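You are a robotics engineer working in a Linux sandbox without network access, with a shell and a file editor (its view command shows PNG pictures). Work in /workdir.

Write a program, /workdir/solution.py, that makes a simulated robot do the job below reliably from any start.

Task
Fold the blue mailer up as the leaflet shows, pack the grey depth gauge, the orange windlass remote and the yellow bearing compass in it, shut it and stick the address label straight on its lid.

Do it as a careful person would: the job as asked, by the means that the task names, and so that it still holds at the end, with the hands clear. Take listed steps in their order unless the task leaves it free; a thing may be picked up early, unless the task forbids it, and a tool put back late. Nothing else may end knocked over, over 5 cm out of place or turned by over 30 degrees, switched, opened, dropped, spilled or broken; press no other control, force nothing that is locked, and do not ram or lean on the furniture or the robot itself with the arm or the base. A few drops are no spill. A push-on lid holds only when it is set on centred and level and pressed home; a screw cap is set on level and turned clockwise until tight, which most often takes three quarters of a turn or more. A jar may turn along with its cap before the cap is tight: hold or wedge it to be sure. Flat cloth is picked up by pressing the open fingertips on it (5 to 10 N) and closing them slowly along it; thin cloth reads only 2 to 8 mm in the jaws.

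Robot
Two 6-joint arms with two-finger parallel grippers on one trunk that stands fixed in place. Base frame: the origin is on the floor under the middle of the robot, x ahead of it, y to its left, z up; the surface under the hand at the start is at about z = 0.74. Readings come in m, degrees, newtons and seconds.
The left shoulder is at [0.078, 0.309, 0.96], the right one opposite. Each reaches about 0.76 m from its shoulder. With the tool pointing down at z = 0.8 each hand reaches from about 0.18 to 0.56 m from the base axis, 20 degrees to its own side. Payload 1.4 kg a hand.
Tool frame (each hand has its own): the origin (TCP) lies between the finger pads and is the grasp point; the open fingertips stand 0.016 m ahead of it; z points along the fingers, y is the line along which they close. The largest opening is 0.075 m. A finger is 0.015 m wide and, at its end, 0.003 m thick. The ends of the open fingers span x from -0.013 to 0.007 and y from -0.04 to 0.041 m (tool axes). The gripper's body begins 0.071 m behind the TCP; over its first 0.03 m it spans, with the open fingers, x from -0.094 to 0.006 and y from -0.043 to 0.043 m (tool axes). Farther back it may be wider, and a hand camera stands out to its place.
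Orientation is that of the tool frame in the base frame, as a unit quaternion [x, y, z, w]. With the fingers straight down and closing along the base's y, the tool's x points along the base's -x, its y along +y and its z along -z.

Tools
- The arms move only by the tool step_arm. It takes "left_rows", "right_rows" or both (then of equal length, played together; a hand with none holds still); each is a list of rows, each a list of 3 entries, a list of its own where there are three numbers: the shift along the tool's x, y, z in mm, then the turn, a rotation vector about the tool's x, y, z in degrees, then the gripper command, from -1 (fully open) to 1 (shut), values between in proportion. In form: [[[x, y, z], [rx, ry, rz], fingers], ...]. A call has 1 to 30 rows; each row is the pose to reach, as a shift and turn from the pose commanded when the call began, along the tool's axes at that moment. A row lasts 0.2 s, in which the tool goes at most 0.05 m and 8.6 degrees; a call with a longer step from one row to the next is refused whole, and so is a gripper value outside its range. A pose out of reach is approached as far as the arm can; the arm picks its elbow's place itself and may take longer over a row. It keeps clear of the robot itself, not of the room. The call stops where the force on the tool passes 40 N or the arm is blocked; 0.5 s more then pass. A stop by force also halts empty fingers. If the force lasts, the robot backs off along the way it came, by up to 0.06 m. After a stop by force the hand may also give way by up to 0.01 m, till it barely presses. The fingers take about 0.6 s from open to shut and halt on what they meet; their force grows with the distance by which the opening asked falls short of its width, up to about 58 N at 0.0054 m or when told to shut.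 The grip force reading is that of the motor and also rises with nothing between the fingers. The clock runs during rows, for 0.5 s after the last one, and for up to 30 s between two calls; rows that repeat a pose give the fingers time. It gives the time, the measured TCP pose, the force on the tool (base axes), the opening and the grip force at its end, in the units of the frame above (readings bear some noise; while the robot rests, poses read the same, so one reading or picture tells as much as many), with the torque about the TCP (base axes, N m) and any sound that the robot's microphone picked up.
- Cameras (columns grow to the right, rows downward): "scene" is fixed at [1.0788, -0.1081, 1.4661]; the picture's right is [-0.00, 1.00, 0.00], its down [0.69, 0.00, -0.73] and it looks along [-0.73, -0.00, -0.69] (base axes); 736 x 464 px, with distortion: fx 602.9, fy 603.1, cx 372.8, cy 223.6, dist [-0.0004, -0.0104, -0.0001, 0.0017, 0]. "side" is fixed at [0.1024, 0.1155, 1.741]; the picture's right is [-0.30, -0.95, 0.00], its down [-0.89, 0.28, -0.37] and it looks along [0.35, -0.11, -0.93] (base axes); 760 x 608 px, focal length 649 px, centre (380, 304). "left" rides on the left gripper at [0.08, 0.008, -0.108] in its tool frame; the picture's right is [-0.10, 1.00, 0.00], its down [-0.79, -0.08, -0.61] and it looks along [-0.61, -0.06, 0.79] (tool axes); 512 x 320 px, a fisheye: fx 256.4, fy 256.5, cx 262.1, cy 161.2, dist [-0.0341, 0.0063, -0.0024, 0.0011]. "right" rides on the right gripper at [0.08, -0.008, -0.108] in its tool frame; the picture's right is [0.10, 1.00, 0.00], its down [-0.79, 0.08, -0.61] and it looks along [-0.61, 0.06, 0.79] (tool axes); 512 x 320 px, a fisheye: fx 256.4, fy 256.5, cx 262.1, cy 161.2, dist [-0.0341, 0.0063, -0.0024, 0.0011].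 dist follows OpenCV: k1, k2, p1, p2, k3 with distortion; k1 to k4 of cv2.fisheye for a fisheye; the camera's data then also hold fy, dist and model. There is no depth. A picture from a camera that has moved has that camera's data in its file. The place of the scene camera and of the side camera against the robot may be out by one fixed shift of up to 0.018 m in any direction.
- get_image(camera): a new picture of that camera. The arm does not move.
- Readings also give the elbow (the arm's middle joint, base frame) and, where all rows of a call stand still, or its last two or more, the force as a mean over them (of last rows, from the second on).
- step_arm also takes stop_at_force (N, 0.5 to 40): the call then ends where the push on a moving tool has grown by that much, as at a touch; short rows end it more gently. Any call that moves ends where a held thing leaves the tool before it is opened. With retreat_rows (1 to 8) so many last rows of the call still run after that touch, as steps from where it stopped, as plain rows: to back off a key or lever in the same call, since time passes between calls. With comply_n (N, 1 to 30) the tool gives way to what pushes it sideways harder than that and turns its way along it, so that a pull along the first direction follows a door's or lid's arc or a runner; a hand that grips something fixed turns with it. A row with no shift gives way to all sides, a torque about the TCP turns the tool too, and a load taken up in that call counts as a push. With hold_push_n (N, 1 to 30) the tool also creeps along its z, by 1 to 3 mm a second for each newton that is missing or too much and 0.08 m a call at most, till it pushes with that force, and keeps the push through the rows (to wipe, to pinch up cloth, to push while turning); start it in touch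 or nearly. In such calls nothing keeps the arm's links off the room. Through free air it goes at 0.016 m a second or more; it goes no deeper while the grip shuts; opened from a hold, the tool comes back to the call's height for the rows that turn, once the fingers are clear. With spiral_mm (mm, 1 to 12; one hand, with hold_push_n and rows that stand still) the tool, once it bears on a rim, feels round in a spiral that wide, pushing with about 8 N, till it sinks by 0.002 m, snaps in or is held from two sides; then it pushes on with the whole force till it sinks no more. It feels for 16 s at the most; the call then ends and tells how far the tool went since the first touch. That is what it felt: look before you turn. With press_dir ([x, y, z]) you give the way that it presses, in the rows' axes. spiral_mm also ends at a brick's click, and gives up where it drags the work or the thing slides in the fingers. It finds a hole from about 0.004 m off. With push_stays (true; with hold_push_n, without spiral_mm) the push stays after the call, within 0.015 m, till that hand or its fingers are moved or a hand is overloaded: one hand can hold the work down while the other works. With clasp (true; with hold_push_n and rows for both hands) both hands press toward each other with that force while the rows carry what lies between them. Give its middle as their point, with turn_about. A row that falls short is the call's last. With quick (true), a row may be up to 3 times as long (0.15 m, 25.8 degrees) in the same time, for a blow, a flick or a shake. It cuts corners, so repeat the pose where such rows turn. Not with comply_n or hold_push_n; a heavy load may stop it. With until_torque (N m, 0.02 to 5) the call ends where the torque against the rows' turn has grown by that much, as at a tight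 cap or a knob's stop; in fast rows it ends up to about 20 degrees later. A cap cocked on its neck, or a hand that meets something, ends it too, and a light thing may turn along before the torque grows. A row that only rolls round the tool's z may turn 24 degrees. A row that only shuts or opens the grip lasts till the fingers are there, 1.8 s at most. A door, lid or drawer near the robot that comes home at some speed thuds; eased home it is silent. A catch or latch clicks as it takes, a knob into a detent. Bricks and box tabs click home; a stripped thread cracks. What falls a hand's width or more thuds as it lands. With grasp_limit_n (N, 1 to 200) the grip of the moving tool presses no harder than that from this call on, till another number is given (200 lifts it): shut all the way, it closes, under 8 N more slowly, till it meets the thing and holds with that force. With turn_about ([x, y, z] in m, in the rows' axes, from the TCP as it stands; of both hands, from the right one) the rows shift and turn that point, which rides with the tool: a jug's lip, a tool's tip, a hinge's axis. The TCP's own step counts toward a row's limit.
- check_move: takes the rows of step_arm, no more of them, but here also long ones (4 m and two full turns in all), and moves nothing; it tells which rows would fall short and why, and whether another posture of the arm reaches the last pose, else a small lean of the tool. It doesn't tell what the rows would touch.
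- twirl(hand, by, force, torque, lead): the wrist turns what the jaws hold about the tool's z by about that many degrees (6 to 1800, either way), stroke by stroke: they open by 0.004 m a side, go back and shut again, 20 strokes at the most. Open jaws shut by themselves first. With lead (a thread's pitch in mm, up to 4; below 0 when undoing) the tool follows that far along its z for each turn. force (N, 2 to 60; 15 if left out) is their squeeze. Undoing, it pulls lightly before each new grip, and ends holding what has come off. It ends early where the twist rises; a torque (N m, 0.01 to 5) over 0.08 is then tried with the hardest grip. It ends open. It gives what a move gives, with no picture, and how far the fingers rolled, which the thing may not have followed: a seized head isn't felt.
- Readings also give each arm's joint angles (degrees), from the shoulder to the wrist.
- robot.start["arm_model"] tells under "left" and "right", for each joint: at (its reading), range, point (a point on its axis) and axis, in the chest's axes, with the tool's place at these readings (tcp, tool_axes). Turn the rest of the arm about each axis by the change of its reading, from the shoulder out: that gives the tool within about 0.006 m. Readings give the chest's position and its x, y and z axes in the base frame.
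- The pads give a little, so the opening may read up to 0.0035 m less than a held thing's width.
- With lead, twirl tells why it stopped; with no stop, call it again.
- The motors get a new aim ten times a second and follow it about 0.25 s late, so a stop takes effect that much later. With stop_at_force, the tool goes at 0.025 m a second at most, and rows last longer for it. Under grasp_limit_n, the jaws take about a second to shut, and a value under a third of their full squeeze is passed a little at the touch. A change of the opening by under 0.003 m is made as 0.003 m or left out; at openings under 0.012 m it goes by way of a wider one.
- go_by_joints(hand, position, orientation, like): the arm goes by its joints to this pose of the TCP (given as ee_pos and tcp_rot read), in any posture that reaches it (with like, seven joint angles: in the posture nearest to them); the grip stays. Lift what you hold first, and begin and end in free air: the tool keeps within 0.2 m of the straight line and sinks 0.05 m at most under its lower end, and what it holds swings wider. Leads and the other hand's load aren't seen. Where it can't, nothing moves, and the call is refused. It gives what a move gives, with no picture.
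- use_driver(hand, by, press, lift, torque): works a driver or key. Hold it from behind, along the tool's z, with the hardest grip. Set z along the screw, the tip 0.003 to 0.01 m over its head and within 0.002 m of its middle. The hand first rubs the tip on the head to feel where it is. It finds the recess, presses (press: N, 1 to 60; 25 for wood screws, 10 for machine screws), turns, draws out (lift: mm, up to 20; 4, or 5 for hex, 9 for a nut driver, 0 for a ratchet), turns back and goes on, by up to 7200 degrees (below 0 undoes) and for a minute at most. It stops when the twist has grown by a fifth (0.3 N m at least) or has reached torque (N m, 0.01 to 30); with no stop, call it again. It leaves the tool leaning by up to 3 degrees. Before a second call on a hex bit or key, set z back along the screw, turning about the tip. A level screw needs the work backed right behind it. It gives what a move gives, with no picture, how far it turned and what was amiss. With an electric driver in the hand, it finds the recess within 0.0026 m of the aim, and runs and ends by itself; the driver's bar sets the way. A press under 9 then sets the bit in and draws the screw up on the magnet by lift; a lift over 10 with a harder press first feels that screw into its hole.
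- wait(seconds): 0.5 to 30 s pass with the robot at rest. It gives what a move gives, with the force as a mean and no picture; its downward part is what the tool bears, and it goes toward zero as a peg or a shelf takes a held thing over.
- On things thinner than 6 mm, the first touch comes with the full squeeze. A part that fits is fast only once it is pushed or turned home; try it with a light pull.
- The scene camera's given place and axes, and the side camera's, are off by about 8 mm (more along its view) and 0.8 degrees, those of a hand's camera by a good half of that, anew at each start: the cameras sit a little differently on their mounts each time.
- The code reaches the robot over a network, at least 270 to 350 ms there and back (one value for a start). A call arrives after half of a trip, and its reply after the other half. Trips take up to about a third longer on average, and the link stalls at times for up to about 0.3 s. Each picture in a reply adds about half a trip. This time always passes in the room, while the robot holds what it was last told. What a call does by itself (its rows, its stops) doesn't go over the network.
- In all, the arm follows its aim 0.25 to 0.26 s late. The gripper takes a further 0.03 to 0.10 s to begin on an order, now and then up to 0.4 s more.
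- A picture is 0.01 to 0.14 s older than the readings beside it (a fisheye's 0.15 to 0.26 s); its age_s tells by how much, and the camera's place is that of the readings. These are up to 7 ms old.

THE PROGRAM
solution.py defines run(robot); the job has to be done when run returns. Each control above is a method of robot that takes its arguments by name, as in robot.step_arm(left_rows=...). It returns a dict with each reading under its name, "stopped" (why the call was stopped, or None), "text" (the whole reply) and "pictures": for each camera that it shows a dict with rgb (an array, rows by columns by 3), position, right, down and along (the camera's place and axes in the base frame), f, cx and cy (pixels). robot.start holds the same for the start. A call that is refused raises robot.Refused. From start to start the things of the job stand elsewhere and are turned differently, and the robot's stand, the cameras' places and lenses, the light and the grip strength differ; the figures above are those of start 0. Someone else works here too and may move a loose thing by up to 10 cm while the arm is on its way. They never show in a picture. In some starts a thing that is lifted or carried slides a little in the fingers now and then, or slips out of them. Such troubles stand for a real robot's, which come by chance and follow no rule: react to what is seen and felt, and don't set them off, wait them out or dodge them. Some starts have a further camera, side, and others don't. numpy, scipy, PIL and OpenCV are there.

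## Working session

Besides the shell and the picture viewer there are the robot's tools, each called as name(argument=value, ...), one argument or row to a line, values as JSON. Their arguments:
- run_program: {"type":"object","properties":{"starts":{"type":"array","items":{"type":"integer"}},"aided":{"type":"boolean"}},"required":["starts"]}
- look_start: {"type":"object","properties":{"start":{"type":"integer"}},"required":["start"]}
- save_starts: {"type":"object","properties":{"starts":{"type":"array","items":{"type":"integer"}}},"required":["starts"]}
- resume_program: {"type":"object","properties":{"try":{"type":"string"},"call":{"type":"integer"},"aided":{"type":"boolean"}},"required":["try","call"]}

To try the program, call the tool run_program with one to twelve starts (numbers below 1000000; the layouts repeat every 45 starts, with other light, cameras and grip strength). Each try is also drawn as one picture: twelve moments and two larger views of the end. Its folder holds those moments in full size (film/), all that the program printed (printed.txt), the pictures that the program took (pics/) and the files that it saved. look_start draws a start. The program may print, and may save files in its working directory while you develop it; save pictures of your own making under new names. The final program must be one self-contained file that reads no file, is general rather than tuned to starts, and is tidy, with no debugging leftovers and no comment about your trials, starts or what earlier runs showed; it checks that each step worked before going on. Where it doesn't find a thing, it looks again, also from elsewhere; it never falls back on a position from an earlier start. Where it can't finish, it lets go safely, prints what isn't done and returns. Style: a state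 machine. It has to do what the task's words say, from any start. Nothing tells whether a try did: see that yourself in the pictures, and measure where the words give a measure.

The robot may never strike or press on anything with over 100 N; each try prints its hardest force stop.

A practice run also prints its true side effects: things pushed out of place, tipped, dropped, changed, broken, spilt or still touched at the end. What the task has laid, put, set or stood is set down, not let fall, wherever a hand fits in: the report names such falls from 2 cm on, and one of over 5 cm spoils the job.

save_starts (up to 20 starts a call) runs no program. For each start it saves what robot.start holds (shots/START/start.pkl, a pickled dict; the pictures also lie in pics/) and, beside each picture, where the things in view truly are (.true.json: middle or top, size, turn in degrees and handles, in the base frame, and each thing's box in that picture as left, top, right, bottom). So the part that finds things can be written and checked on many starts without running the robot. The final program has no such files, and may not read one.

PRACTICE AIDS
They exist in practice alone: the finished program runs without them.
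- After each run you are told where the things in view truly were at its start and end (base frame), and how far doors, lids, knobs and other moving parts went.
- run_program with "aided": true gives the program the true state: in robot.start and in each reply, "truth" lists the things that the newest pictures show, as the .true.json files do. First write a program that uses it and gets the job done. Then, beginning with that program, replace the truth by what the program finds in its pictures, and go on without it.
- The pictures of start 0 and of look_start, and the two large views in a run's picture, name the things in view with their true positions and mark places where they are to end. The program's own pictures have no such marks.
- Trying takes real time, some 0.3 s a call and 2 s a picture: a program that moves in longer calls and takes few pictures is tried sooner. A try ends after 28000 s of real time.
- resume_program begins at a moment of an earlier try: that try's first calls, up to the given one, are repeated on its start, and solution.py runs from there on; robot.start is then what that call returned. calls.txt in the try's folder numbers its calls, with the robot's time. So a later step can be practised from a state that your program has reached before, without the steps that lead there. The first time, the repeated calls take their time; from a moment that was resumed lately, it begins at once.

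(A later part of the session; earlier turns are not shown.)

```bash
cd /workdir/dev; cat p25_view.py p30_fit.py p40_arm.py
```

```text
# ---------------------------------------------------------------- pictures

COLOURS = {'wood': (0.27, -0.3), 'green': (-0.31, -0.13), 'blue': (-0.4, 0.35), 'teal': (-0.7, 0.12),
           'orange': (0.66, -0.76), 'yellow': (0.17, -1.1), 'grey': (-0.03, -0.02)}
SHADES = list(COLOURS) + ['dark', 'white', 'unseen']


class View:
    """A picture, its lens and the place of its camera."""

    def __init__(self, picture):
        self.rgb = np.asarray(picture['rgb'])
        self.size = np.array(self.rgb.shape[1::-1])
        self.focal = np.array([picture['f'], picture.get('fy') or picture['f']], float)
        self.centre = np.array([picture['cx'], picture['cy']], float)
        self.fisheye = picture.get('model') == 'fisheye'
        self.dist = np.zeros(5) if picture.get('dist') is None else np.array(picture['dist'], float)
        u, _, vt = np.linalg.svd(np.array([picture['right'], picture['down'], picture['along']], float).T)
        self.pose = frame(u @ vt, picture['position'])
        self.slack = np.zeros((6, 0))
        self.robot = np.zeros((0, 4))
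        self.mask = np.zeros(self.rgb.shape[:2], np.uint8)
        self.smooth = cv2.GaussianBlur(self.rgb.astype(np.float32), (0, 0), 0.7)
        red, green, blue = np.moveaxis(self.smooth, 2, 0)
        self.blueness = (blue - red) / (blue + red + 20)
        self.light = np.log(red + green + blue + 30)
        self.shades = None

    @property
    def eye(self):
        return self.pose[:3, 3]

    def lens(self, local):
        """Pixels of points that are given in the camera's own frame."""
        x, y, z = np.moveaxis(local, -1, 0)
        k = self.dist
        if self.fisheye:
            r = np.hypot(x, y) + 1e-12
            t = np.minimum(np.arctan2(r, z), 1.6)
            s = t * (1 + t ** 2 * (k[0] + t ** 2 * (k[1] + t ** 2 * (k[2] + t ** 2 * k[3])))) / r
            x, y = x * s, y * s
        else:
            x, y = x / np.maximum(z, 0.01), y / np.maximum(z, 0.01)
            r2 = np.minimum(x * x + y * y, 1.0)
            s = 1 + r2 * (k[0] + r2 * (k[1] + r2 * k[4]))
            x, y = (x * s + 2 * k[2] * x * y + k[3] * (r2 + 2 * x * x),
                    y * s + 2 * k[3] * x * y + k[2] * (r2 + 2 * y * y))
        return np.stack([x, y], -1) * self.focal + self.centre

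    def project(self, points):
        return self.lens((np.asarray(points, float) - self.eye) @ self.pose[:3, :3])

    def shows(self, pixels, margin=3):
        inside = ((pixels > margin) & (pixels < self.size - 1 - margin)).all(-1)
        x, y = np.moveaxis(np.clip(pixels, 0, self.size - 1).round().astype(int), -1, 0)
        return inside & (self.mask[y, x] == 0)

    def sample(self, image, pixels):
        pixels = pixels.astype(np.float32)
        return cv2.remap(image, pixels[..., 0], pixels[..., 1], cv2.INTER_LINEAR, borderMode=cv2.BORDER_REPLICATE)

    def hidden(self, points):
        """Whether the robot's arms or base stand between the camera and these points."""
        rays = points - self.eye
        length = np.linalg.norm(rays, axis=1)
        rays = rays / length[:, None]
        balls = self.robot[:, :3] - self.eye
        along = rays @ balls.T
        miss = (balls ** 2).sum(1) - along ** 2
        blocked = ((miss < self.robot[:, 3] ** 2) & (along > 0) & (along < length[:, None])).any(1)
        ends = (np.array([BASE[0] - BASE[1], BASE[0] + BASE[1]]) - self.eye)[:, None] / (rays + 1e-12)
        enter, leave = ends.min(0).max(1), ends.max(0).min(1)
        return blocked | ((enter < leave) & (enter > 0) & (enter < length))

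    def classify(self):
        """For each pixel the index of its shade; COLOURS holds the logarithms of red and of blue over green."""
        tint = np.log((self.smooth[..., ::2] + 8) / (self.smooth[..., 1:2] + 8))
        shades = np.argmin([size(tint - colour) for colour in COLOURS.values()], 0)
        grey, level = shades == SHADES.index('grey'), self.smooth.mean(2)
        shades[grey & (level < 125)], shades[grey & (level > 180)] = SHADES.index('dark'), SHADES.index('white')
        unseen, local = self.mask.copy(), (self.robot[:, :3] - self.eye) @ self.pose[:3, :3]
        for centre, radius in zip(local, self.robot[:, 3]):
            if centre[2] > radius:
                cv2.circle(unseen, self.lens(centre).round().astype(int), int(self.focal[0] * radius / size(centre)), 1, -1)
        return np.where(unseen, SHADES.index('unseen'), shades)

    def evidence(self, own, other):
        """For each pixel: 1 where it has one of the own shades, -1 where it has one of the other ones, else 0."""
        if self.shades is None:
            self.shades = self.classify()
        return np.array([(shade in own) - (shade in other) for shade in SHADES], np.float32)[self.shades]

    def from_above(self, image, height, xs, ys):
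        """The image as it lies on a level plane; 0 where the view does not show the plane."""
        grid = vector(xs[:, None], ys, height)
        pixels = self.project(grid)
        return self.sample(image, pixels) * (self.shows(pixels) & ((grid - self.eye) @ self.pose[:3, 2] > 0.02))


# ---------------------------------------------------------------- the mailer in pictures

def outline_samples(step=0.004):
    """Points on the panels' outlines: panel, place, outward normal, and whether the edge is a cut one."""
    polygons = [p[3].astype(np.float32) for p in PANELS.values()]
    rows = []
    for index, polygon in enumerate(polygons):
        for a, b in zip(polygon, np.roll(polygon, -1, 0)):
            length = float(np.linalg.norm(b - a))
            normal = np.array([b[1] - a[1], a[0] - b[0]]) / length
            count = max(1, int(length / step))
            for t in (np.arange(count) + 0.5) / count:
                u, v = a + t * (b - a)
                notch, tab = abs(v) < 0.012 and u < -0.12, abs(v) > 0.24 and 0.02 < abs(u) < 0.045
                beside = tuple(float(c) for c in (u, v) + normal * 0.0005)
                cut = all(cv2.pointPolygonTest(p, beside, False) < 0 for p in polygons)
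                far = tuple(float(c) for c in (u, v) + normal * 0.005)
                slit = cut and any(cv2.pointPolygonTest(p, far, False) >= 0 for p in polygons)
                if not notch and not tab:
                    rows.append((index, u, v, *normal, cut, slit))
    rows = np.array(rows)
    return rows[:, 0].astype(int), rows[:, 1:3], rows[:, 3:5], rows[:, 5] > 0, rows[:, 6] > 0


def carried_by():
    """[i, j]: whether panel i moves when the crease of panel j is folded."""
    table = np.zeros((len(NAMES), len(NAMES)), bool)
    for i, name in enumerate(NAMES):
        while name is not None:
            table[i, NAMES.index(name)] = True
            name = PANELS[name][0]
    return table


def outline_bounds():
    """For each panel the half planes (nx, ny, offset) that bound it."""
    bounds = np.zeros((len(NAMES), max(len(p[3]) for p in PANELS.values()), 3))
    for index, (_, _, _, outline) in enumerate(PANELS.values()):
        hull = cv2.convexHull(outline.astype(np.float32))[:, 0].astype(float)
        for k, (a, b) in enumerate(zip(hull, np.roll(hull, -1, 0))):
            normal = unit((b[1] - a[1], a[0] - b[0]))
            bounds[index, k] = *normal, normal @ a
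    return bounds


SAMPLE_PANEL, SAMPLE_PLACE, SAMPLE_NORMAL, SAMPLE_CUT, SAMPLE_SLIT = outline_samples()
CARRIED, BOUNDS = carried_by(), outline_bounds()


def first_hits(frames, eye, points):
    """Where the rays through these points first meet a panel: the share of the way (inf for none), the panel."""
    rotation, origin = frames[:, :3, :3], frames[:, :3, 3]
    start = np.einsum('pi,pij->pj', eye - origin, rotation)
    rays = (points - eye) @ rotation
    with np.errstate(divide='ignore', invalid='ignore'):
        share = (CARD / 2 - start[:, None, 2]) / rays[..., 2]
        place = start[:, None, :2] + share[..., None] * rays[..., :2]
        inside = (place @ BOUNDS[..., :2].transpose(0, 2, 1) <= BOUNDS[:, None, :, 2] + 1e-9).all(2)
    share = np.where(inside & (share > 0), share, np.inf)
    return share.min(0), share.argmin(0)


def visible_edges(view, frames):
    """Edge samples that the view should show: index, place, outward direction, and whether card lies behind."""
    m = frames[SAMPLE_PANEL]
    middle = np.einsum('nij,nj->ni', m[:, :3, :2], SAMPLE_PLACE) + m[:, :3, 2] * CARD / 2 + m[:, :3, 3]
    normal = np.einsum('nij,nj->ni', m[:, :3, :2], SAMPLE_NORMAL)
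    face = m[:, :3, 2]
    distance = np.linalg.norm(middle - view.eye, axis=1)
    out = np.cross(np.cross(face, normal), middle - view.eye)
    out *= (np.sign((out * normal).sum(1) + 1e-12) / np.linalg.norm(out, axis=1))[:, None]
    facing = (face * (view.eye - middle)).sum(1) / distance
    corner = middle + scaled(face, np.sign(np.where(SAMPLE_CUT, facing, (face * out).sum(1))) * CARD / 2)
    pixel = (distance / view.focal[0])[:, None]
    beyond, other = first_hits(frames, view.eye, corner + out * 3.5 * pixel)
    before = first_hits(frames, view.eye, middle - normal * 0.001)[0]
    clear = 1 - 0.004 / distance
    backed = np.isfinite(beyond)
    beside = np.where(SAMPLE_SLIT[:, None], normal * 0.005, out * 0.0007)
    slit = ~backed & np.isfinite(first_hits(frames, view.eye, middle + beside)[0])
    askew = abs((frames[other, :3, 2] * face).sum(1)) < 0.85
    keep = (~slit & (distance > 0.06) & (abs(facing) * 0.05 > 7 * pixel[:, 0]) & (before > clear) & (beyond > clear) & view.shows(view.project(corner), 5)
            & (~backed | (SAMPLE_CUT & askew & (beyond > 1 + 0.006 / distance))))
    index = np.flatnonzero(keep)
    index = index[~view.hidden(corner[index])]
    return index, corner[index], out[index], backed[index]


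def find_edges(view, pixels, normals, reach, backed):
    """For each line across an edge: how far out the picture shows the edge (nan where it does not)."""
    spacing = np.maximum(reach / 16, 0.4)[:, None]
    steps = np.arange(-24, 25) * spacing
    lines = pixels[:, None] + steps[..., None] * normals[:, None]
    blue, light = view.sample(view.blueness, lines), view.sample(view.light, lines)
    steps, inner, outer = steps[:, 7:-7], blue[:, :-14], blue[:, 14:]
    fall = (blue[:, 5:-9] - blue[:, 9:-5]) * ((inner > 0.12) & (outer < 0.6 * inner - 0.08))
    shade = abs(light[:, 5:-9] - light[:, 9:-5]) * ((inner > 0.12) & (outer > 0.12))
    strength = np.where(backed[:, None], shade, fall) * (abs(steps) <= reach[:, None] + spacing)
    strength *= view.shows(lines[:, 7:-7])
    best = np.clip((strength * (1 - 0.4 * (steps / reach[:, None]) ** 2)).argmax(1), 1, steps.shape[1] - 2)
    rows = np.arange(len(best))
    a, b, c = strength[rows, best - 1], strength[rows, best], strength[rows, best + 1]
    offset = steps[rows, best] + spacing[:, 0] * np.clip(0.5 * (a - c) / (a - 2 * b + c - 1e-9), -1, 1)
    return np.where((b > 0.06) & (b >= a) & (b >= c), offset, np.nan)


class Fit:
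    """Moves the mailer, its folds and the cameras, each within its doubt, till the edges match the pictures."""

    def __init__(self, mailer, views, place_doubt, fold_doubt, rounds=9):
        self.start, self.views, self.place_doubt = mailer, views, place_doubt
        self.fold_doubt = np.array([fold_doubt.get(name, 0.0) for name in NAMES[1:]])
        self.start_poses = [view.pose for view in views]
        self.bounds = np.cumsum([0, place_doubt.shape[1], len(self.fold_doubt)] + [v.slack.shape[1] for v in views])
        self.x = np.zeros(self.bounds[-1])
        self.mailer = mailer
        for k in range(rounds):
            self.improve(3 * 0.6 ** k if k < rounds - 2 else 0)

    def part(self, k):
        return slice(self.bounds[k], self.bounds[k + 1])

    def measure(self, k, frames, width):
        """Rows of the linear problem for one view."""
        view = self.views[k]
        index, points, out, backed = visible_edges(view, frames)
        if not len(index):
            return np.zeros((0, len(self.x))), *np.zeros((4, 0))
        pixels = view.project(points)
        slope = np.stack([view.project(points + a * 1e-5) - pixels for a in (X, Y, Z)], 2) * 1e5
        along = np.einsum('nij,nj->ni', slope, np.cross(out, points - view.eye))
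        normals = along[:, ::-1] * (1, -1) / np.linalg.norm(along, axis=1)[:, None]
        normals *= np.sign(np.einsum('ni,nij,nj->n', normals, slope, out))[:, None]
        pull = np.einsum('ni,nij->nj', normals, slope)
        lever = np.c_[pull, np.cross(points, pull)]
        creases = twist(carry(frames, CREASE_POINTS), turned(frames, CREASE_AXES))
        rows = np.zeros((len(index), len(self.x)))
        rows[:, self.part(0)] = lever @ self.place_doubt
        rows[:, self.part(1)] = (lever @ creases.T * CARRIED[SAMPLE_PANEL[index]])[:, 1:] * np.radians(self.fold_doubt)
        rows[:, self.part(2 + k)] = -lever @ view.slack
        reach = np.clip(width * np.linalg.norm(rows, axis=1), 2.5, 45)
        noise = np.hypot(0.4, 0.0005 * np.linalg.norm(pull, axis=1)) * np.where(backed, 1.7, 1)
        return rows, find_edges(view, pixels, normals, reach, backed), np.maximum(noise, reach / 5), index, backed

    def improve(self, width):
        frames = self.mailer.frames()
        parts = [self.measure(k, frames, width) for k in range(len(self.views))]
        rows, offsets, noise, index, backed = (np.concatenate(column) for column in zip(*parts))
        found = np.isfinite(offsets)
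        rows, offsets, noise = rows[found], offsets[found], noise[found]
        step = np.zeros(len(self.x))
        for scale in (3, 2, 1.5, 1.2, 1):
            weight = 0.25 / noise ** 2 / (1 + ((offsets - rows @ step) / (scale * noise)) ** 2)
            self.information = (rows.T * weight) @ rows
            step = np.linalg.solve(self.information + np.eye(len(step)), (rows.T * weight) @ offsets - self.x)
        self.x += step
        self.spread = np.sqrt(np.diag(np.linalg.inv(self.information + np.eye(len(step)))))
        matched = np.zeros(len(found), bool)
        matched[found] = abs(offsets - rows @ step) < 2 * noise
        self.panel, self.matched, self.backed = SAMPLE_PANEL[index.astype(int)], matched, backed > 0
        folds = np.array(list(self.start.folds.values())) + self.x[self.part(1)] * self.fold_doubt
        self.mailer = Mailer(twisted(self.start.place, self.place_doubt @ self.x[self.part(0)]), zip(NAMES[1:], folds))
        for k, view in enumerate(self.views):
            view.pose = twisted(self.start_poses[k], view.slack @ self.x[self.part(2 + k)])

    @property
    def quality(self):
        """The share of the expected outline that the pictures show where it should be."""
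        return self.matched[~self.backed].sum() / max(30, (~self.backed).sum())


def panel_loops():
    """The panels' outlines with their long sides cut up, for lenses that bend them: panel and place of each point."""
    rows = [(index, *(a + t * (b - a)), CARD / 2) for index, (_, _, _, outline) in enumerate(PANELS.values())
            for a, b in zip(outline, np.roll(outline, -1, 0)) for t in np.arange(0, 1, 1 / math.ceil(size(b - a) / 0.05))]
    rows = np.array(rows)
    return rows[:, 0].astype(int), rows[:, 1:]


LOOP_PANEL, LOOP_PLACE = panel_loops()


def coverage(views, mailers):
    """For each of the mailers: by how much its silhouettes in the views cover more blue than other colours."""
    points = np.array([carry(mailer.frames()[LOOP_PANEL], LOOP_PLACE) for mailer in mailers])
    scores, cuts = np.zeros(len(mailers)), np.flatnonzero(np.diff(LOOP_PANEL)) + 1
    for view in views:
        evidence = cv2.resize(view.evidence(['blue'], ['wood', 'green', 'grey', 'dark', 'white']), None, fx=1 / 3, fy=1 / 3,
                              interpolation=cv2.INTER_AREA)
        area = (3 * max(size(points.mean((0, 1)) - view.eye), 0.2) / view.focal[0]) ** 2
        for k, pixels in enumerate(np.clip((view.project(points) - 1) / 3, -3000, 3000)):
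            mask = np.zeros(evidence.shape, np.uint8)
            for loop in np.split((8 * pixels).astype(np.int32), cuts):
                cv2.fillPoly(mask, [loop], 1, shift=3)
            scores[k] += area * evidence[mask > 0].sum()
    return scores


def seek(views, mailer, metres, degrees, ranges, random):
    """The mailer, moved so far at the most and with folds within their ranges, that best covers the blue."""
    def guess(x, y, yaw, *folds):
        return Mailer(mailer.place @ frame(turn(Z, yaw), (x, y, 0)), mailer.folds | dict(zip(ranges, folds)))

    bounds = [(-metres, metres)] * 2 + [(-degrees, degrees)] + list(ranges.values())
    best = optimise(lambda tries: coverage(views, [guess(*row) for row in tries]), *zip(*bounds), random, 90, 9)[0]
    return guess(*best)


# ---------------------------------------------------------------- moving the arms

STIFFNESS = np.radians([80, 80, 80, 10, 10, 10.0])
FRICTION = np.array([0.16, 0.38, 0.25, 0.24, 0.26, 0.22])
SLACK = np.array([0.15, 0.15, 0.2, 0.25, 0.2, 0.25])
SAG = np.array([0, 0.05, 0.08, 0.45, 0.28, 0])
LINK_MASSES = np.array([0, 1.2, 0.98, 0.47, 0.36, 0.6])
LINK_CENTRES = np.array([(0, 0, 0), (0, 0, 0.13), (0.12, 0, 0.05), (0.06, 0, 0.05), (0.03, 0, 0), (0.08, 0, 0)])


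class Setback(Exception):
    """A step did not go as it should."""


def gravity_torque(frames):
    borne = np.triu(np.ones((6, 6))) * LINK_MASSES
    centres = borne @ carry(frames[..., :6, :, :], LINK_CENTRES)
    twists = joint_twists(frames)
    return -9.81 * (twists[..., 2] * borne.sum(1) + (twists[..., 3:] * cross(centres, Z)).sum(-1))


class Step:
    """A true pose of the tool with its opening, and the force that the point `at` is to exert there.

    `card` is the mailer as it will then be, `touch` names the panels that the fingers may touch, and `told` is the
    opening asked for where it differs from the one expected.
    """

    def __init__(self, pose, opening, force=(0, 0, 0), at=None, card=None, touch=(), told=None, moment=(0, 0, 0)):
        self.pose, self.opening, self.force, self.moment = pose, opening, np.asarray(force, float), np.asarray(moment, float)
        self.at = carry(pose, (0, 0, TIP)) if at is None else at
        self.card, self.touch, self.told = card, touch, opening if told is None else told

    def boosted(self, factor):
        return Step(self.pose, self.opening, self.force * factor, self.at, self.card, self.touch, self.told, self.moment)

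    def yielding(self, frames):
        """How far each joint's aim has to lie beyond its place for the force."""
        return (joint_torques(frames, self.at, self.force) + (joint_twists(frames)[..., 3:] * self.moment[..., None, :]).sum(-1)) / STIFFNESS


class Arm:
    """One arm: what it was last told, and how its readings relate to where it truly is."""

    def __init__(self, hand, reading):
        self.hand = hand
        self.nominal, self.true = Linkage(hand), Linkage(hand)
        self.read(reading)
        self.aim, self.grip = self.reading.copy(), self.opening
        self.errors = np.array([np.zeros(6), SAG])
        self.mount = np.eye(4)
        self.seen, self.trim, self.heading, self.load, self.bias = np.zeros((5, 6))
        self.goal, self.step, self.adrift = self.reading.copy(), None, False

    def read(self, reading):
        self.reading = self.nominal.solve(pose_of(self.hand, reading))[0]
        self.opening = reading[self.hand + '_opening']
        self.squeeze = reading[self.hand + '_grasp_force']
        self.force = np.array(reading[self.hand + '_ft_force'])

    def error(self, q):
        """How far the joints truly are from these readings: by a fixed amount, and by the weight on each."""
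        return self.errors[0] + self.errors[1] * gravity_torque(self.nominal.frames(q)) + self.seen

    def joints_at(self, q):
        return q + self.error(q)

    def reading_at(self, joints):
        return joints - self.error(joints - self.errors[0])

    @property
    def joints(self):
        return self.joints_at(self.reading)

    @property
    def pose(self):
        return self.true.tool(self.joints)

    @property
    def meant(self):
        """The true pose that the arm was last sent to."""
        return self.true.tool(self.joints_at(self.goal))

    def row(self, goal, load, opening):
        """The aim that brings the joints to goal against their friction and a load."""
        self.heading = np.where(abs(goal - self.goal) > 0.02, np.sign(goal - self.goal), self.heading)
        self.goal, self.load = goal, load
        return np.clip(goal + load + self.trim + FRICTION * self.heading, JOINT_LOW + 0.3, JOINT_HIGH - 0.3), opening

    def resync(self):
        self.aim, self.goal = self.reading.copy(), self.reading.copy()
        self.heading, self.load = np.zeros((2, 6))
        self.adrift = True


class Motion:
    """Plays steps on the robot and keeps both arms' state."""

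    def __init__(self, robot):
        self.robot, self.reply, self.clicks = robot, robot.start, 0
        self.arms = {hand: Arm(hand, robot.start) for hand in SIDE}

    def take(self, reply):
        self.reply = reply
        self.clicks += sum(line.count('click') for line in reply['text'].splitlines() if line.startswith('heard'))
        for arm in self.arms.values():
            arm.read(reply)

    def wait(self, seconds):
        self.take(self.robot.wait(seconds=seconds))

    def anchor(self, hand):
        """In free air: tells the robot outright where the arm is to be, so that both count their moves from there."""
        arm = self.arms[hand]
        arm.resync()
        pose = arm.nominal.tool(arm.aim)
        self.take(self.robot.go_by_joints(hand=hand, position=pose[:3, 3].tolist(), like=self.reply[hand + '_joint angles'],
                                          orientation=Rotation.from_matrix(pose[:3, :3]).as_quat().tolist()))
        arm.trim, arm.adrift = np.zeros(6), False

    def rows_for(self, paths, speed, rate):
        """The rows for each hand, and for each row the number of the step that it leads to."""
        rows, numbers, shares = {hand: [] for hand in paths}, [], np.linspace(0, 1, 5)[:, None]
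        for k in range(max(len(path) for path in paths.values())):
            legs, count = {}, 1
            for hand, path in paths.items():
                arm, step = self.arms[hand], path[min(k, len(path) - 1)]
                joints = arm.true.solve(step.pose)[0]
                goal, load = arm.reading_at(joints), step.yielding(arm.true.frames(joints))
                arm.bias = arm.bias * load.any()
                load = load + arm.bias
                legs[hand] = (arm.goal, goal, arm.load, load, step.told)
                for extra, most, most_turn in ((0, speed, rate), (1, 0.035, 6.5)):
                    poses = arm.nominal.tool((arm.goal + extra * arm.load) * (1 - shares) + (goal + extra * load) * shares)
                    way, angle = 4 * np.max(apart(poses[:-1], poses[1:]), axis=1)
                    count = max(count, math.ceil(max(way / most, angle / most_turn) - 0.01))
            for hand, (a, b, load_a, load_b, opening) in legs.items():
                for t in np.arange(1, count + 1) / count:
                    rows[hand].append(self.arms[hand].row(a + t * (b - a), load_a + t * (load_b - load_a), opening))
            numbers += [k] * count
        return rows, numbers

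    def play(self, paths, speed=0.03, rate=6.5, slips=0, **options):
        """Goes through the steps of one or both hands.

        speed (m) and rate (degrees) are the most for one row; slips is how often a hold may be lost on the way.
        """
        rows, numbers = self.rows_for(paths, speed, rate)
        for k in range(0, len(numbers), 30):
            call = {}
            for hand, aims in rows.items():
                arm = self.arms[hand]
                back = inverse(arm.nominal.tool(arm.aim))
                moves = [(back @ arm.nominal.tool(q), opening) for q, opening in aims[k:k + 30]]
                call[hand + '_rows'] = [[(m[:3, 3] * 1000).tolist(), np.degrees(rotvec(m[:3, :3])).tolist(),
                                         float(np.clip(1 - 2 * opening / OPEN, -1, 1))] for m, opening in moves]
                arm.aim, arm.grip = aims[k:k + 30][-1]
            self.take(self.robot.step_arm(**call, **options))
            if self.reply['stopped'] or 'out of reach' in self.reply['text']:
                holds = {hand: [arm.step] for hand, arm in self.arms.items() if hand not in paths and arm.load.any()}
                for hand in SIDE if self.reply['stopped'] else paths:
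                    self.arms[hand].resync()
                slip = re.search(r'row (\d+).*left the tool', self.reply['stopped'] or '')
                if slip and slips:
                    rest = {hand: path[min(numbers[k + int(slip[1]) - 1], len(path) - 1):] for hand, path in paths.items()}
                    return self.play(rest | holds, speed, rate, slips - 1, **options)
                raise Setback(self.reply['stopped'] or 'the arm fell short of a pose')
        for hand, path in paths.items():
            self.arms[hand].step = path[-1]

    def move(self, hand, steps, **options):
        self.play({hand: steps if isinstance(steps, list) else [steps]}, **options)

    def bear(self, hand, steps, boost=1.0, **options):
        """Goes through steps that push on something, with as much more or less force as it takes to keep up."""
        arm = self.arms[hand]
        for step in steps:
            self.move(hand, step.boosted(boost), **options)
            if size(step.force) > 0.5:
                torques = joint_torques(arm.true.frames(arm.joints), step.at, step.force)
                lack = torques @ (arm.goal - arm.reading) / (torques @ (torques / STIFFNESS))
                boost = float(np.clip(boost + 0.5 * lack, 0.3, 2.2))
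        return boost

    def follow(self, hand, paths, within=0.0015, **options):
        """Goes through the steps one by one, and makes up for what the given hand lags behind them."""
        arm = self.arms[hand]
        for steps in zip(*paths.values()):
            for attempt in range(3):
                self.play({name: [step] for name, step in zip(paths, steps)}, **options)
                if size(carry(arm.pose, (0, 0, TIP)) - carry(arm.meant, (0, 0, TIP))) < within:
                    break
                arm.bias = np.clip(arm.bias + 0.7 * (arm.goal - arm.reading), -3, 3)

    def settle(self, hands, within=0.0012):
        """In free air: takes up what the joints still lack of their goal."""
        for attempt in range(3):
            paths = {}
            for hand in hands:
                arm = self.arms[hand]
                pose, (way, angle) = arm.meant, apart(arm.pose, arm.meant)
                lack = arm.goal - arm.reading
                if abs(lack).max() > 4:
                    arm.resync()
                    paths[hand] = [Step(pose, arm.grip)]
                elif way > within or angle > 0.6:
                    arm.trim = np.clip(arm.trim + 0.8 * lack, -2, 2)
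                    arm.goal = np.where(abs(lack) > 0.08, arm.reading, arm.goal)
                    paths[hand] = [Step(pose, arm.grip)]
            if not paths:
                return
            self.play(paths)
```

```bash
cd /workdir/dev; cat p42_room.py p45_eyes.py p50_work.py
```

```text
# ---------------------------------------------------------------- keeping clear
# Margins are scaled so that 0 is a touch or a limit and 1 is comfortable.

BERTH = np.r_[np.clip(0.25 * (TIP - SHUT_HAND[:, 2]), 0.004, 0.012), np.full(sum(len(b) for _, b in ARM), 0.015)]
FINGERS, FINGERTIPS = np.flatnonzero(JAW), np.flatnonzero(SHUT_HAND[:, 2] > 0.005)


def panel_gaps(balls, frames, far=0.03):
    """[..., ball, panel]: the gap between the two, up to far."""
    flat = balls.reshape(-1, 4)
    normals = frames[:, :3, 2]
    heights = abs(flat[:, :3] @ normals.T - (normals * frames[:, :3, 3]).sum(1) - CARD / 2) - CARD / 2
    gaps = np.full(heights.shape, far)
    for k, (m, bounds) in enumerate(zip(frames, BOUNDS)):
        near = np.flatnonzero(heights[:, k] - flat[:, 3] < far)
        beside = ((flat[near, :3] - m[:3, 3]) @ (m[:3, :2] @ bounds[:, :2].T) - bounds[:, 2]).max(1)
        gaps[near, k] = np.minimum(np.hypot(np.maximum(beside, 0), np.maximum(heights[near, k], 0)) - flat[near, 3], far)
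    return gaps.reshape(balls.shape[:-1] + (len(frames),))


class Posture:
    """An arm at some true joint angles: where it is, and where the robot's own guard takes it to be."""

    def __init__(self, arm, joints, opening, load=0, held=None):
        aim = arm.reading_at(joints) + load
        frames = arm.true.frames(joints)
        self.margin = (joint_margin(aim) - 1.5) / 10
        self.balls, self.told = arm_balls(frames, opening), arm_balls(arm.nominal.frames(aim), opening)
        self.held = None if held is None else moved_balls(frames[..., 6, :, :], held)

    def margin_to(self, other):
        gap = np.minimum(ball_gap(self.balls, other.balls) - 0.002, ball_gap(self.told, other.told) - 0.007)
        if self.held is not None:
            gap = np.minimum(gap, ball_gap(self.held, other.balls))
        return gap / 0.015


class Room:
    """What the arms must keep clear of: the table, the robot itself, and boxes around the things on the table."""

    def __init__(self):
        self.boxes = {}

    def add(self, name, place, half):
        self.boxes[name] = (inverse(place), np.array(half))

    def gaps(self, balls):
        gaps = box_gaps(balls, *BASE)
        for back, half in self.boxes.values():
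            gaps = np.minimum(gaps, box_gaps(moved_balls(back, balls), 0, half))
        return gaps

    def margins(self, posture, card, other, touch=()):
        """[..., 6]: margins to the joints' ends, the robot, the other arm, the things, the table and the card."""
        balls, told = posture.balls, posture.told[..., :HAND, :]
        own = np.minimum(box_gaps(told, *BASE).min(-1), ball_gap(told, posture.told[..., HAND:HAND + 6, :])) - 0.007
        things = ((self.gaps(balls) - 0.002) / BERTH).min(-1)
        table, panels = balls[..., 2] - balls[..., 3] - TABLE, panel_gaps(balls, card)
        if touch:
            table[..., FINGERTIPS] = panels[..., FINGERTIPS, :] = 1
            for name in touch:
                panels[..., FINGERS, NAMES.index(name)] = 1
        table, panels = (table / BERTH).min(-1), (panels.min(-1) / BERTH).min(-1)
        if posture.held is not None:
            held = posture.held
            things = np.minimum(things, self.gaps(held).min(-1) / 0.012)
            table = np.minimum(table, (held[..., 2] - held[..., 3] - TABLE).min(-1) / 0.012)
            panels = np.minimum(panels, panel_gaps(held, card).min((-1, -2)) / 0.012)
        return vector(posture.margin, own / 0.012, 2 if other is None else posture.margin_to(other), things, table, panels)

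    def route(self, arm, end, opening, card, other, held=None):
        """True joint angles to go through from where the arm is to end, or None."""
        def margin(joints):
            return self.margins(Posture(arm, joints, opening, held=held), card, other)[..., 1:].min(-1)

        ends = np.array([arm.joints_at(arm.goal), end])
        end_poses, end_margins = arm.true.tool(ends), margin(ends) - 0.15

        def clear(a, b):
            joints = np.linspace(a, b, int(abs(b - a).sum() / 2.5) + 3)
            way, angle = apart(arm.true.tool(joints)[:, None], end_poses)
            return (margin(joints) > np.minimum((end_margins + 12 * way + 0.01 * angle).min(1), 1.3)).all()

        if clear(*ends):
            return [end]
        random = np.random.default_rng(0)
        trees = [[[ends[0]]], [[end]]]
        for attempt in range(400):
            own, facing = trees[attempt % 2], trees[1 - attempt % 2]
            branch = own[int(random.random() ** 2 * len(own))]
            pose = arm.true.tool(branch[-1])
            way = unit(random.normal(size=3) * min(1.0, attempt / 20) + Z - pose[:3, 2]) * random.uniform(0.03, 0.2)
            joints, stretch = arm.true.solve(shift(*way) @ pose)
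            if len(branch) > 1:
                joints[3:] += random.random() ** 2 * (facing[0][0] - joints)[3:]
            joints = np.clip(joints, JOINT_LOW + 10, JOINT_HIGH - 10)
            if stretch < 3 or not clear(branch[-1], joints):
                continue
            own.append(branch + [joints])
            for far in sorted(facing, key=lambda b: abs(b[-1] - joints).sum())[:3]:
                if clear(joints, far[-1]):
                    path = own[-1] + far[::-1]
                    return (path[::-1] if attempt % 2 else path)[1:]
        return None


def optimise(rate, low, high, random, count=240, rounds=5):
    """The best of many tries within the bounds; rate gives the score of each row of a stack of them."""
    low, high = np.array(low, float), np.array(high, float)
    tries = random.uniform(low, high, (2 * count, len(low)))
    scores = rate(tries)
    for k in range(rounds):
        best = np.argsort(-scores)[:max(4, 30 >> k)]
        noise = random.normal(size=(count, len(low))) * (high - low) * 0.16 * 0.65 ** k
        new = np.clip(tries[random.choice(best, count)] + noise * (random.random(noise.shape) < 0.7), low, high)
        tries, scores = np.vstack([tries[best], new]), np.r_[scores[best], rate(new)]
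    return tries[scores.argmax()], scores.max()


# ---------------------------------------------------------------- looking

def own_hand_mask(view, tool, opening):
    """Where a hand camera's picture shows the hand itself, or nothing."""
    finger = np.array([(0.007, 0, 0.016), (0.007, 0.003, 0.016), (-0.005, 0, 0.016), (-0.005, 0.003, 0.016),
                       (0.007, 0.007, -0.018), (0.007, 0.022, -0.055), (0.007, 0.022, -0.068), (0.007, 0, -0.068),
                       (-0.05, 0, -0.033), (-0.094, 0, -0.05), (-0.094, 0, -0.068)]) + (0, opening / 2, 0)
    palm = np.array([(x, y, z) for x in (-0.094, 0.008) for y in (-0.05, 0, 0.05) for z in (-0.062, -0.1)])
    mask = np.zeros(view.rgb.shape[:2], np.uint8)
    for part in (finger, finger * (1, -1, 1), palm):
        cv2.fillConvexPoly(mask, cv2.convexHull(view.project(carry(tool, part)).round().astype(np.int32)), 1)
    rim = cv2.morphologyEx((view.smooth.max(2) < 14).astype(np.uint8), cv2.MORPH_OPEN, np.ones((5, 5), np.uint8))
    rim[:, 70:-70] = 0
    return cv2.dilate(mask | rim, np.ones((7, 7), np.uint8))


class Eyes:
    """Takes pictures with the cameras' corrected places, and calibrates the arms and cameras on the flat blank."""

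    ERROR_DOUBT = np.array([(1, 1, 1, 3, 2.5, 2.5), (0, 0.05, 0.12, 0.2, 0.2, 0)])
    STAND_DOUBT = np.array([0.01, 0.008, 0.006, 0.01, 0.02, 0.001])
    MOUNT_DOUBT = np.array([0.004, 0.004, 0.008, 0.007, 0.007, 0.007])

    def __init__(self, motion):
        self.robot, self.arms = motion.robot, motion.arms
        self.fixed = {name: None for name in self.robot.start['pictures'] if name not in SIDE}
        self.calibrated = False

    def view(self, camera):
        view = View(self.robot.get_image(camera=camera)['pictures'][camera])
        view.camera = camera
        margin = (0, 0, 0, 0.008 if self.calibrated else 0.02)
        view.robot = np.vstack([arm_balls(arm.true.frames(arm.joints), arm.opening) + margin
                                for hand, arm in self.arms.items() if hand != camera])
        if camera in SIDE:
            arm = self.arms[camera]
            arm.seen = np.zeros(6)
            view.reading = arm.reading
            view.nominal = inverse(arm.nominal.tool(arm.reading)) @ view.pose
            view.pose = arm.pose @ view.nominal @ arm.mount
            view.mask = own_hand_mask(view, arm.pose, arm.opening)
            view.slack = (joint_twists(arm.true.frames(arm.joints)).T * np.radians(SLACK) if self.calibrated
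                          else free_twists(view.eye, 0.012, 3))
        elif self.fixed[camera] is None:
            view.slack = free_twists(view.eye, 0.008, 0.6)
        else:
            view.pose, view.slack = self.fixed[camera], free_twists(view.eye, 0.001, 0.1)
        return view

    def learn(self, fit):
        """Keeps what a fit shows of where each hand is."""
        for k, view in enumerate(fit.views):
            if view.camera in SIDE:
                self.arms[view.camera].seen = SLACK * fit.x[fit.part(2 + k)]

    def calibrate(self, place, views):
        """Finds the joints' errors, the cameras' places and the blank's place; returns it and the misfit."""
        sights = []
        for view in views:
            fit = Fit(Mailer(place), [view], np.zeros((6, 0)), {}, rounds=11)
            if view.camera in SIDE and fit.quality > 0.5:
                doubt = view.slack @ np.linalg.inv(fit.information[-6:, -6:] + np.eye(6)) @ view.slack.T
                frames = self.arms[view.camera].nominal.frames(view.reading)
                slack = joint_twists(frames).T * np.radians(SLACK)
                whiten = np.linalg.inv(np.linalg.cholesky(doubt + slack @ slack.T))
                sights.append((view, np.array([np.ones(6), gravity_torque(frames)]), whiten))

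        def unpack(x):
            arms = {hand: (part[:12].reshape(2, 6) * self.ERROR_DOUBT + (0 * SAG, SAG),
                           Linkage(hand, small_motion(part[12:18] * self.STAND_DOUBT)),
                           small_motion(part[18:] * self.MOUNT_DOUBT))
                    for hand, part in zip(SIDE, x[3:].reshape(2, 24))}
            return place @ frame(turn(Z, x[2]), (0.01 * x[0], 0.01 * x[1], 0)) @ inverse(place), arms

        def misfits(x):
            moved, arms = unpack(x)
            rows = []
            for view, terms, whiten in sights:
                errors, linkage, mount = arms[view.camera]
                camera = linkage.tool(view.reading + (errors * terms).sum(0)) @ view.nominal @ mount
                seen = moved @ view.pose
                off = rotvec(seen[:3, :3] @ camera[:3, :3].T)
                rows.append(whiten @ np.r_[seen[:3, 3] - camera[:3, 3] - cross(off, camera[:3, 3]), off])
            return np.array(rows)

        x, weights = np.zeros(51), np.ones((len(sights), 1))
        for _ in range(4):
            x = least_squares(lambda x: np.r_[(misfits(x) * weights).ravel(), x], x, max_nfev=6, x_scale=1.0).x
            sizes = np.sqrt((misfits(x) ** 2).mean(1))
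            weights = 1 / np.sqrt(1 + (sizes[:, None] / 1.5) ** 4)
        moved, arms = unpack(x)
        for hand, arm in self.arms.items():
            arm.errors, arm.true, arm.mount = arms[hand]
        for view in views:
            if view.camera in self.fixed:
                self.fixed[view.camera] = moved @ view.pose
        good = [view.camera for (view, _, _), size in zip(sights, sizes) if size < 2]
        self.calibrated = min(good.count(hand) for hand in SIDE) >= 5
        return moved @ place, sizes


# ---------------------------------------------------------------- moving about and watching the mailer

def level_doubt(place, metres, degrees, lift=0.0, tilt=0.0):
    return free_twists(place[:3, 3], (metres, metres, lift), (tilt, tilt, degrees))


class Manoeuvre:
    """Named lists of steps, and further margins and a liking by which to choose among such manoeuvres."""

    def __init__(self, margins=(), liking=0.0, **parts):
        self.parts, self.margins, self.liking = parts, margins, liking

    def __getitem__(self, name):
        return self.parts[name]

    @property
    def steps(self):
        return [step for part in self.parts.values() for step in part]


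class Workplace:
    """The robot, the room and the mailer as they are known, and the ways to move among them and look again."""

    def __init__(self, robot):
        self.motion = Motion(robot)
        self.arms = self.motion.arms
        self.eyes = Eyes(self.motion)
        self.room = Room()
        self.random = np.random.default_rng(0)
        self.mailer = None

    def posture(self, hand):
        arm = self.arms[hand]
        return Posture(arm, arm.joints_at(arm.goal), max(arm.opening, arm.grip), arm.load)

    def sweep(self, hand, manoeuvre):
        """All the room that an arm takes in a manoeuvre, as one posture."""
        arm, steps = self.arms[hand], [step for step in manoeuvre.steps if step.card is not None]
        posture = Posture(arm, np.array([arm.true.solve(step.pose)[0] for step in steps]),
                          np.array([step.opening for step in steps]))
        keep = np.r_[0:2 * len(FINGER):3, 2 * len(FINGER):posture.balls.shape[1]]
        posture.balls, posture.told = posture.balls[:, keep].reshape(-1, 4), posture.told[:, keep].reshape(-1, 4)
        return posture

    def margins(self, hand, manoeuvre, other):
        """[..., margin]: the least margins of a manoeuvre, or of a stack of them."""
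        arm, steps = self.arms[hand], [step for step in manoeuvre.steps if step.card is not None]
        solved = [arm.true.solve(step.pose) for step in steps]
        reach = np.min([np.minimum(joint_margin(joints) + 4, stretch - 3) for joints, stretch in solved], 0) / 10
        least = np.full(reach.shape + (6,), 2.0)
        least[..., 0] = reach
        near = reach > min(0, np.median(reach))
        least[~near, 1:] = -3
        for step, (joints, _) in zip(steps, solved):
            load = step.yielding(arm.true.frames(joints))
            posture = Posture(arm, joints[near], np.broadcast_to(step.opening, reach.shape)[near], load[near])
            least[near] = np.minimum(least[near], self.room.margins(posture, step.card.frames(), other, step.touch))
        return np.concatenate([least] + [np.broadcast_to(m, reach.shape)[..., None] for m in manoeuvre.margins], -1)

    def plan(self, hand, build, bounds, other=None):
        """The arguments of build, within bounds, that give the best manoeuvre, and its least margin."""
        def rate(tries):
            manoeuvre = build(*tries.T)
            margins = self.margins(hand, manoeuvre, other)
            least = margins.min(-1)
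            return (np.minimum(least, 0.9) + 0.3 * np.clip(margins, -3, 1.6).mean(-1)
                    + manoeuvre.liking * np.clip(least + 0.5, 0, 1))

        best = optimise(rate, *zip(*bounds), self.random)[0]
        return best, self.margins(hand, build(*best[:, None]), other).min()

    def travel(self, hand, pose, opening, held=None, settle=True):
        """Takes a hand through free air to a pose."""
        arm = self.arms[hand]
        if arm.adrift:
            self.motion.anchor(hand)
        way, angle = apart(arm.meant, pose)
        if way > 0.12 or angle > 25:
            arm.seen = np.zeros(6)
        end = arm.true.solve(pose)[0]
        route = self.room.route(arm, end, max(opening, arm.opening), self.mailer.frames(), self.posture(OTHER[hand]), held)
        if route is None:
            raise Setback(f'no free way for the {hand} hand')
        self.motion.move(hand, [Step(arm.true.tool(joints), opening) for joints in route])
        if settle:
            self.motion.settle([hand])

    def park(self, hand, opening=OPEN):
        """Takes a hand aside, its camera toward the mailer."""
        s = SIDE[hand]
        self.travel(hand, frame(leaning(-70 * s, 0, -10), (0.31, 0.36 * s, 0.97)), opening, settle=False)

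    def look(self, cameras, metres=0.003, degrees=1.0, folds=(), lift=0.0, tilt=0.0):
        """Fits the mailer to new pictures; the arguments say how far it may be from where it was taken to be."""
        views = [self.eyes.view(camera) for camera in cameras]
        doubt = {name: 0.7 for name in NAMES[1:]} | dict(folds)
        poses = [view.pose for view in views]
        fit = Fit(self.mailer, views, level_doubt(self.mailer.place, metres, degrees, lift, tilt), doubt)
        if fit.quality < 0.62:
            for view, pose in zip(views, poses):
                view.pose = pose
            guess = seek(views, self.mailer, 0.11, 35, {}, self.random)
            other = Fit(guess, views, level_doubt(guess.place, 0.005, 2.5, lift, tilt), doubt)
            fit = other if other.quality > fit.quality + 0.1 else fit
        self.eyes.learn(fit)
        self.mailer = fit.mailer
        return fit

    def gaze(self, hand, point, opening=OPEN, bearing=None):
        """Takes a hand to where its camera has a clear view of a point, if it can from the given bearing."""
        arm, card = self.arms[hand], self.mailer.frames()

        def build(yaw, about_x, about_y, distance, up):
            rotation = leaning(yaw, about_x, about_y)
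            way = turned(rotation, turned(turn(Y, -up), Z))
            eye = point - scaled(way, distance)
            pose = tool_at(rotation, eye, CAMERA)
            joints = arm.true.solve(pose)[0]
            hidden = first_hits(card, point + 0.005 * Z, np.atleast_2d(eye))[0] < 1
            wish = 0 if bearing is None else 0.5 * way @ bearing
            return Manoeuvre([(-way[..., 2] - 0.5) / 0.2, 2 - 3 * hidden],
                             wish - abs(joints - arm.joints).sum(-1) / 900, hover=[Step(pose, opening, card=self.mailer)])

        best, margin = self.plan(hand, build, [(-180, 180), (-45, 45), (-45, 35), (0.2, 0.32), (42, 58)], self.posture(OTHER[hand]))
        if margin < 0.3:
            raise Setback(f'no place for the {hand} hand to look from')
        self.travel(hand, build(*best)['hover'][0].pose, opening, settle=False)

    def sights_of(self, hand, count):
        """Joint angles from which a hand's camera looks at the blank."""
        yaw, about_x, about_y, u, v, height = self.random.uniform(
            (-180, -45, -40, -0.08, -0.06, 0.18), (180, 45, 35, 0.16, 0.14, 0.3), (60 * count, 6)).T
        rotation = leaning(yaw, about_x, about_y)
        gaze = turned(rotation, (-0.61, 0, 0.79))
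        eye = carry(self.mailer.place, vector(u, SIDE[hand] * v, 0)) + scaled(gaze, height / gaze[:, 2])
        joints, stretch = self.arms[hand].true.solve(tool_at(rotation, eye, CAMERA))
        good = (gaze[:, 2] < -0.6) & (rotation[:, 2, 2] < -0.6) & (np.minimum(joint_margin(joints), stretch) > 8)
        return joints[good][:count]

    def next_sights(self, seen):
        """For both hands at once: the sights most unlike those so far that a straight move leads to."""
        card, choices = self.mailer.frames(), []
        starts = {hand: arm.joints_at(arm.goal) for hand, arm in self.arms.items()}
        for pair in zip(*(self.sights_of(hand, 400) for hand in SIDE)):
            ends = dict(zip(SIDE, pair))
            postures = {hand: Posture(self.arms[hand], np.linspace(starts[hand], ends[hand], 16), OPEN) for hand in SIDE}
            margins = np.min([self.room.margins(postures[hand], card, postures[OTHER[hand]])[:, 1:].min(1)
                              for hand in SIDE], 0)
            if margins[-1] > 1.6 and margins.min() > min(1.6, margins[0] - 0.1):
                novelty = sum(min([80.0] + [size(ends[hand] - old[hand]) for old in seen]) for hand in SIDE)
                choices.append((novelty - 0.25 * max(abs(ends[hand] - starts[hand]).sum() for hand in SIDE), ends))
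                if len(choices) == 6:
                    break
        if not choices:
            raise Setback('no free place to look at the blank from')
        return max(choices, key=lambda choice: choice[0])[1]

    def find_blank(self):
        """The flat blank's place from the fixed cameras; returns their views."""
        views = [self.eyes.view(camera) for camera in self.eyes.fixed]
        place = search(views, BLANK, TABLE, 0.006, 4)[0]
        fit = Fit(Mailer(place), views, level_doubt(place, 0.012, 2.5), {})
        if fit.quality < 0.35:
            raise Setback('the flat mailer is not to be seen')
        self.mailer = fit.mailer
        return views

    def survey(self):
        """Looks at the flat blank from many sides with both hands, to learn where the hands truly are."""
        self.find_blank()
        place = self.mailer.place
        self.room.add('leaflet', place @ shift(0.5, 0, 0.17), (0.15, 0.3, 0.17))
        self.room.add('all', place @ shift(0, 0, 0), (0.5, 0.2, 0.015))
        for hand, s in SIDE.items():
            self.room.add(hand, place @ shift(0.15, 0.42 * s, 0.045), (0.35, 0.24, 0.045))
        seen, views = [], []
        for _ in range(8):
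            seen.append(self.next_sights(seen))
            self.motion.play({hand: [Step(arm.true.tool(seen[-1][hand]), OPEN)] * 2 for hand, arm in self.arms.items()},
                             speed=0.035)
            views += [self.eyes.view(hand) for hand in SIDE]
        views += [self.eyes.view(camera) for camera in self.eyes.fixed]
        place, self.sizes = self.eyes.calibrate(place, views)
        self.mailer = Mailer(place)
        for name in ('all', *SIDE):
            del self.room.boxes[name]
        if not self.eyes.calibrated:
            raise Setback('the views of the blank do not agree')
```

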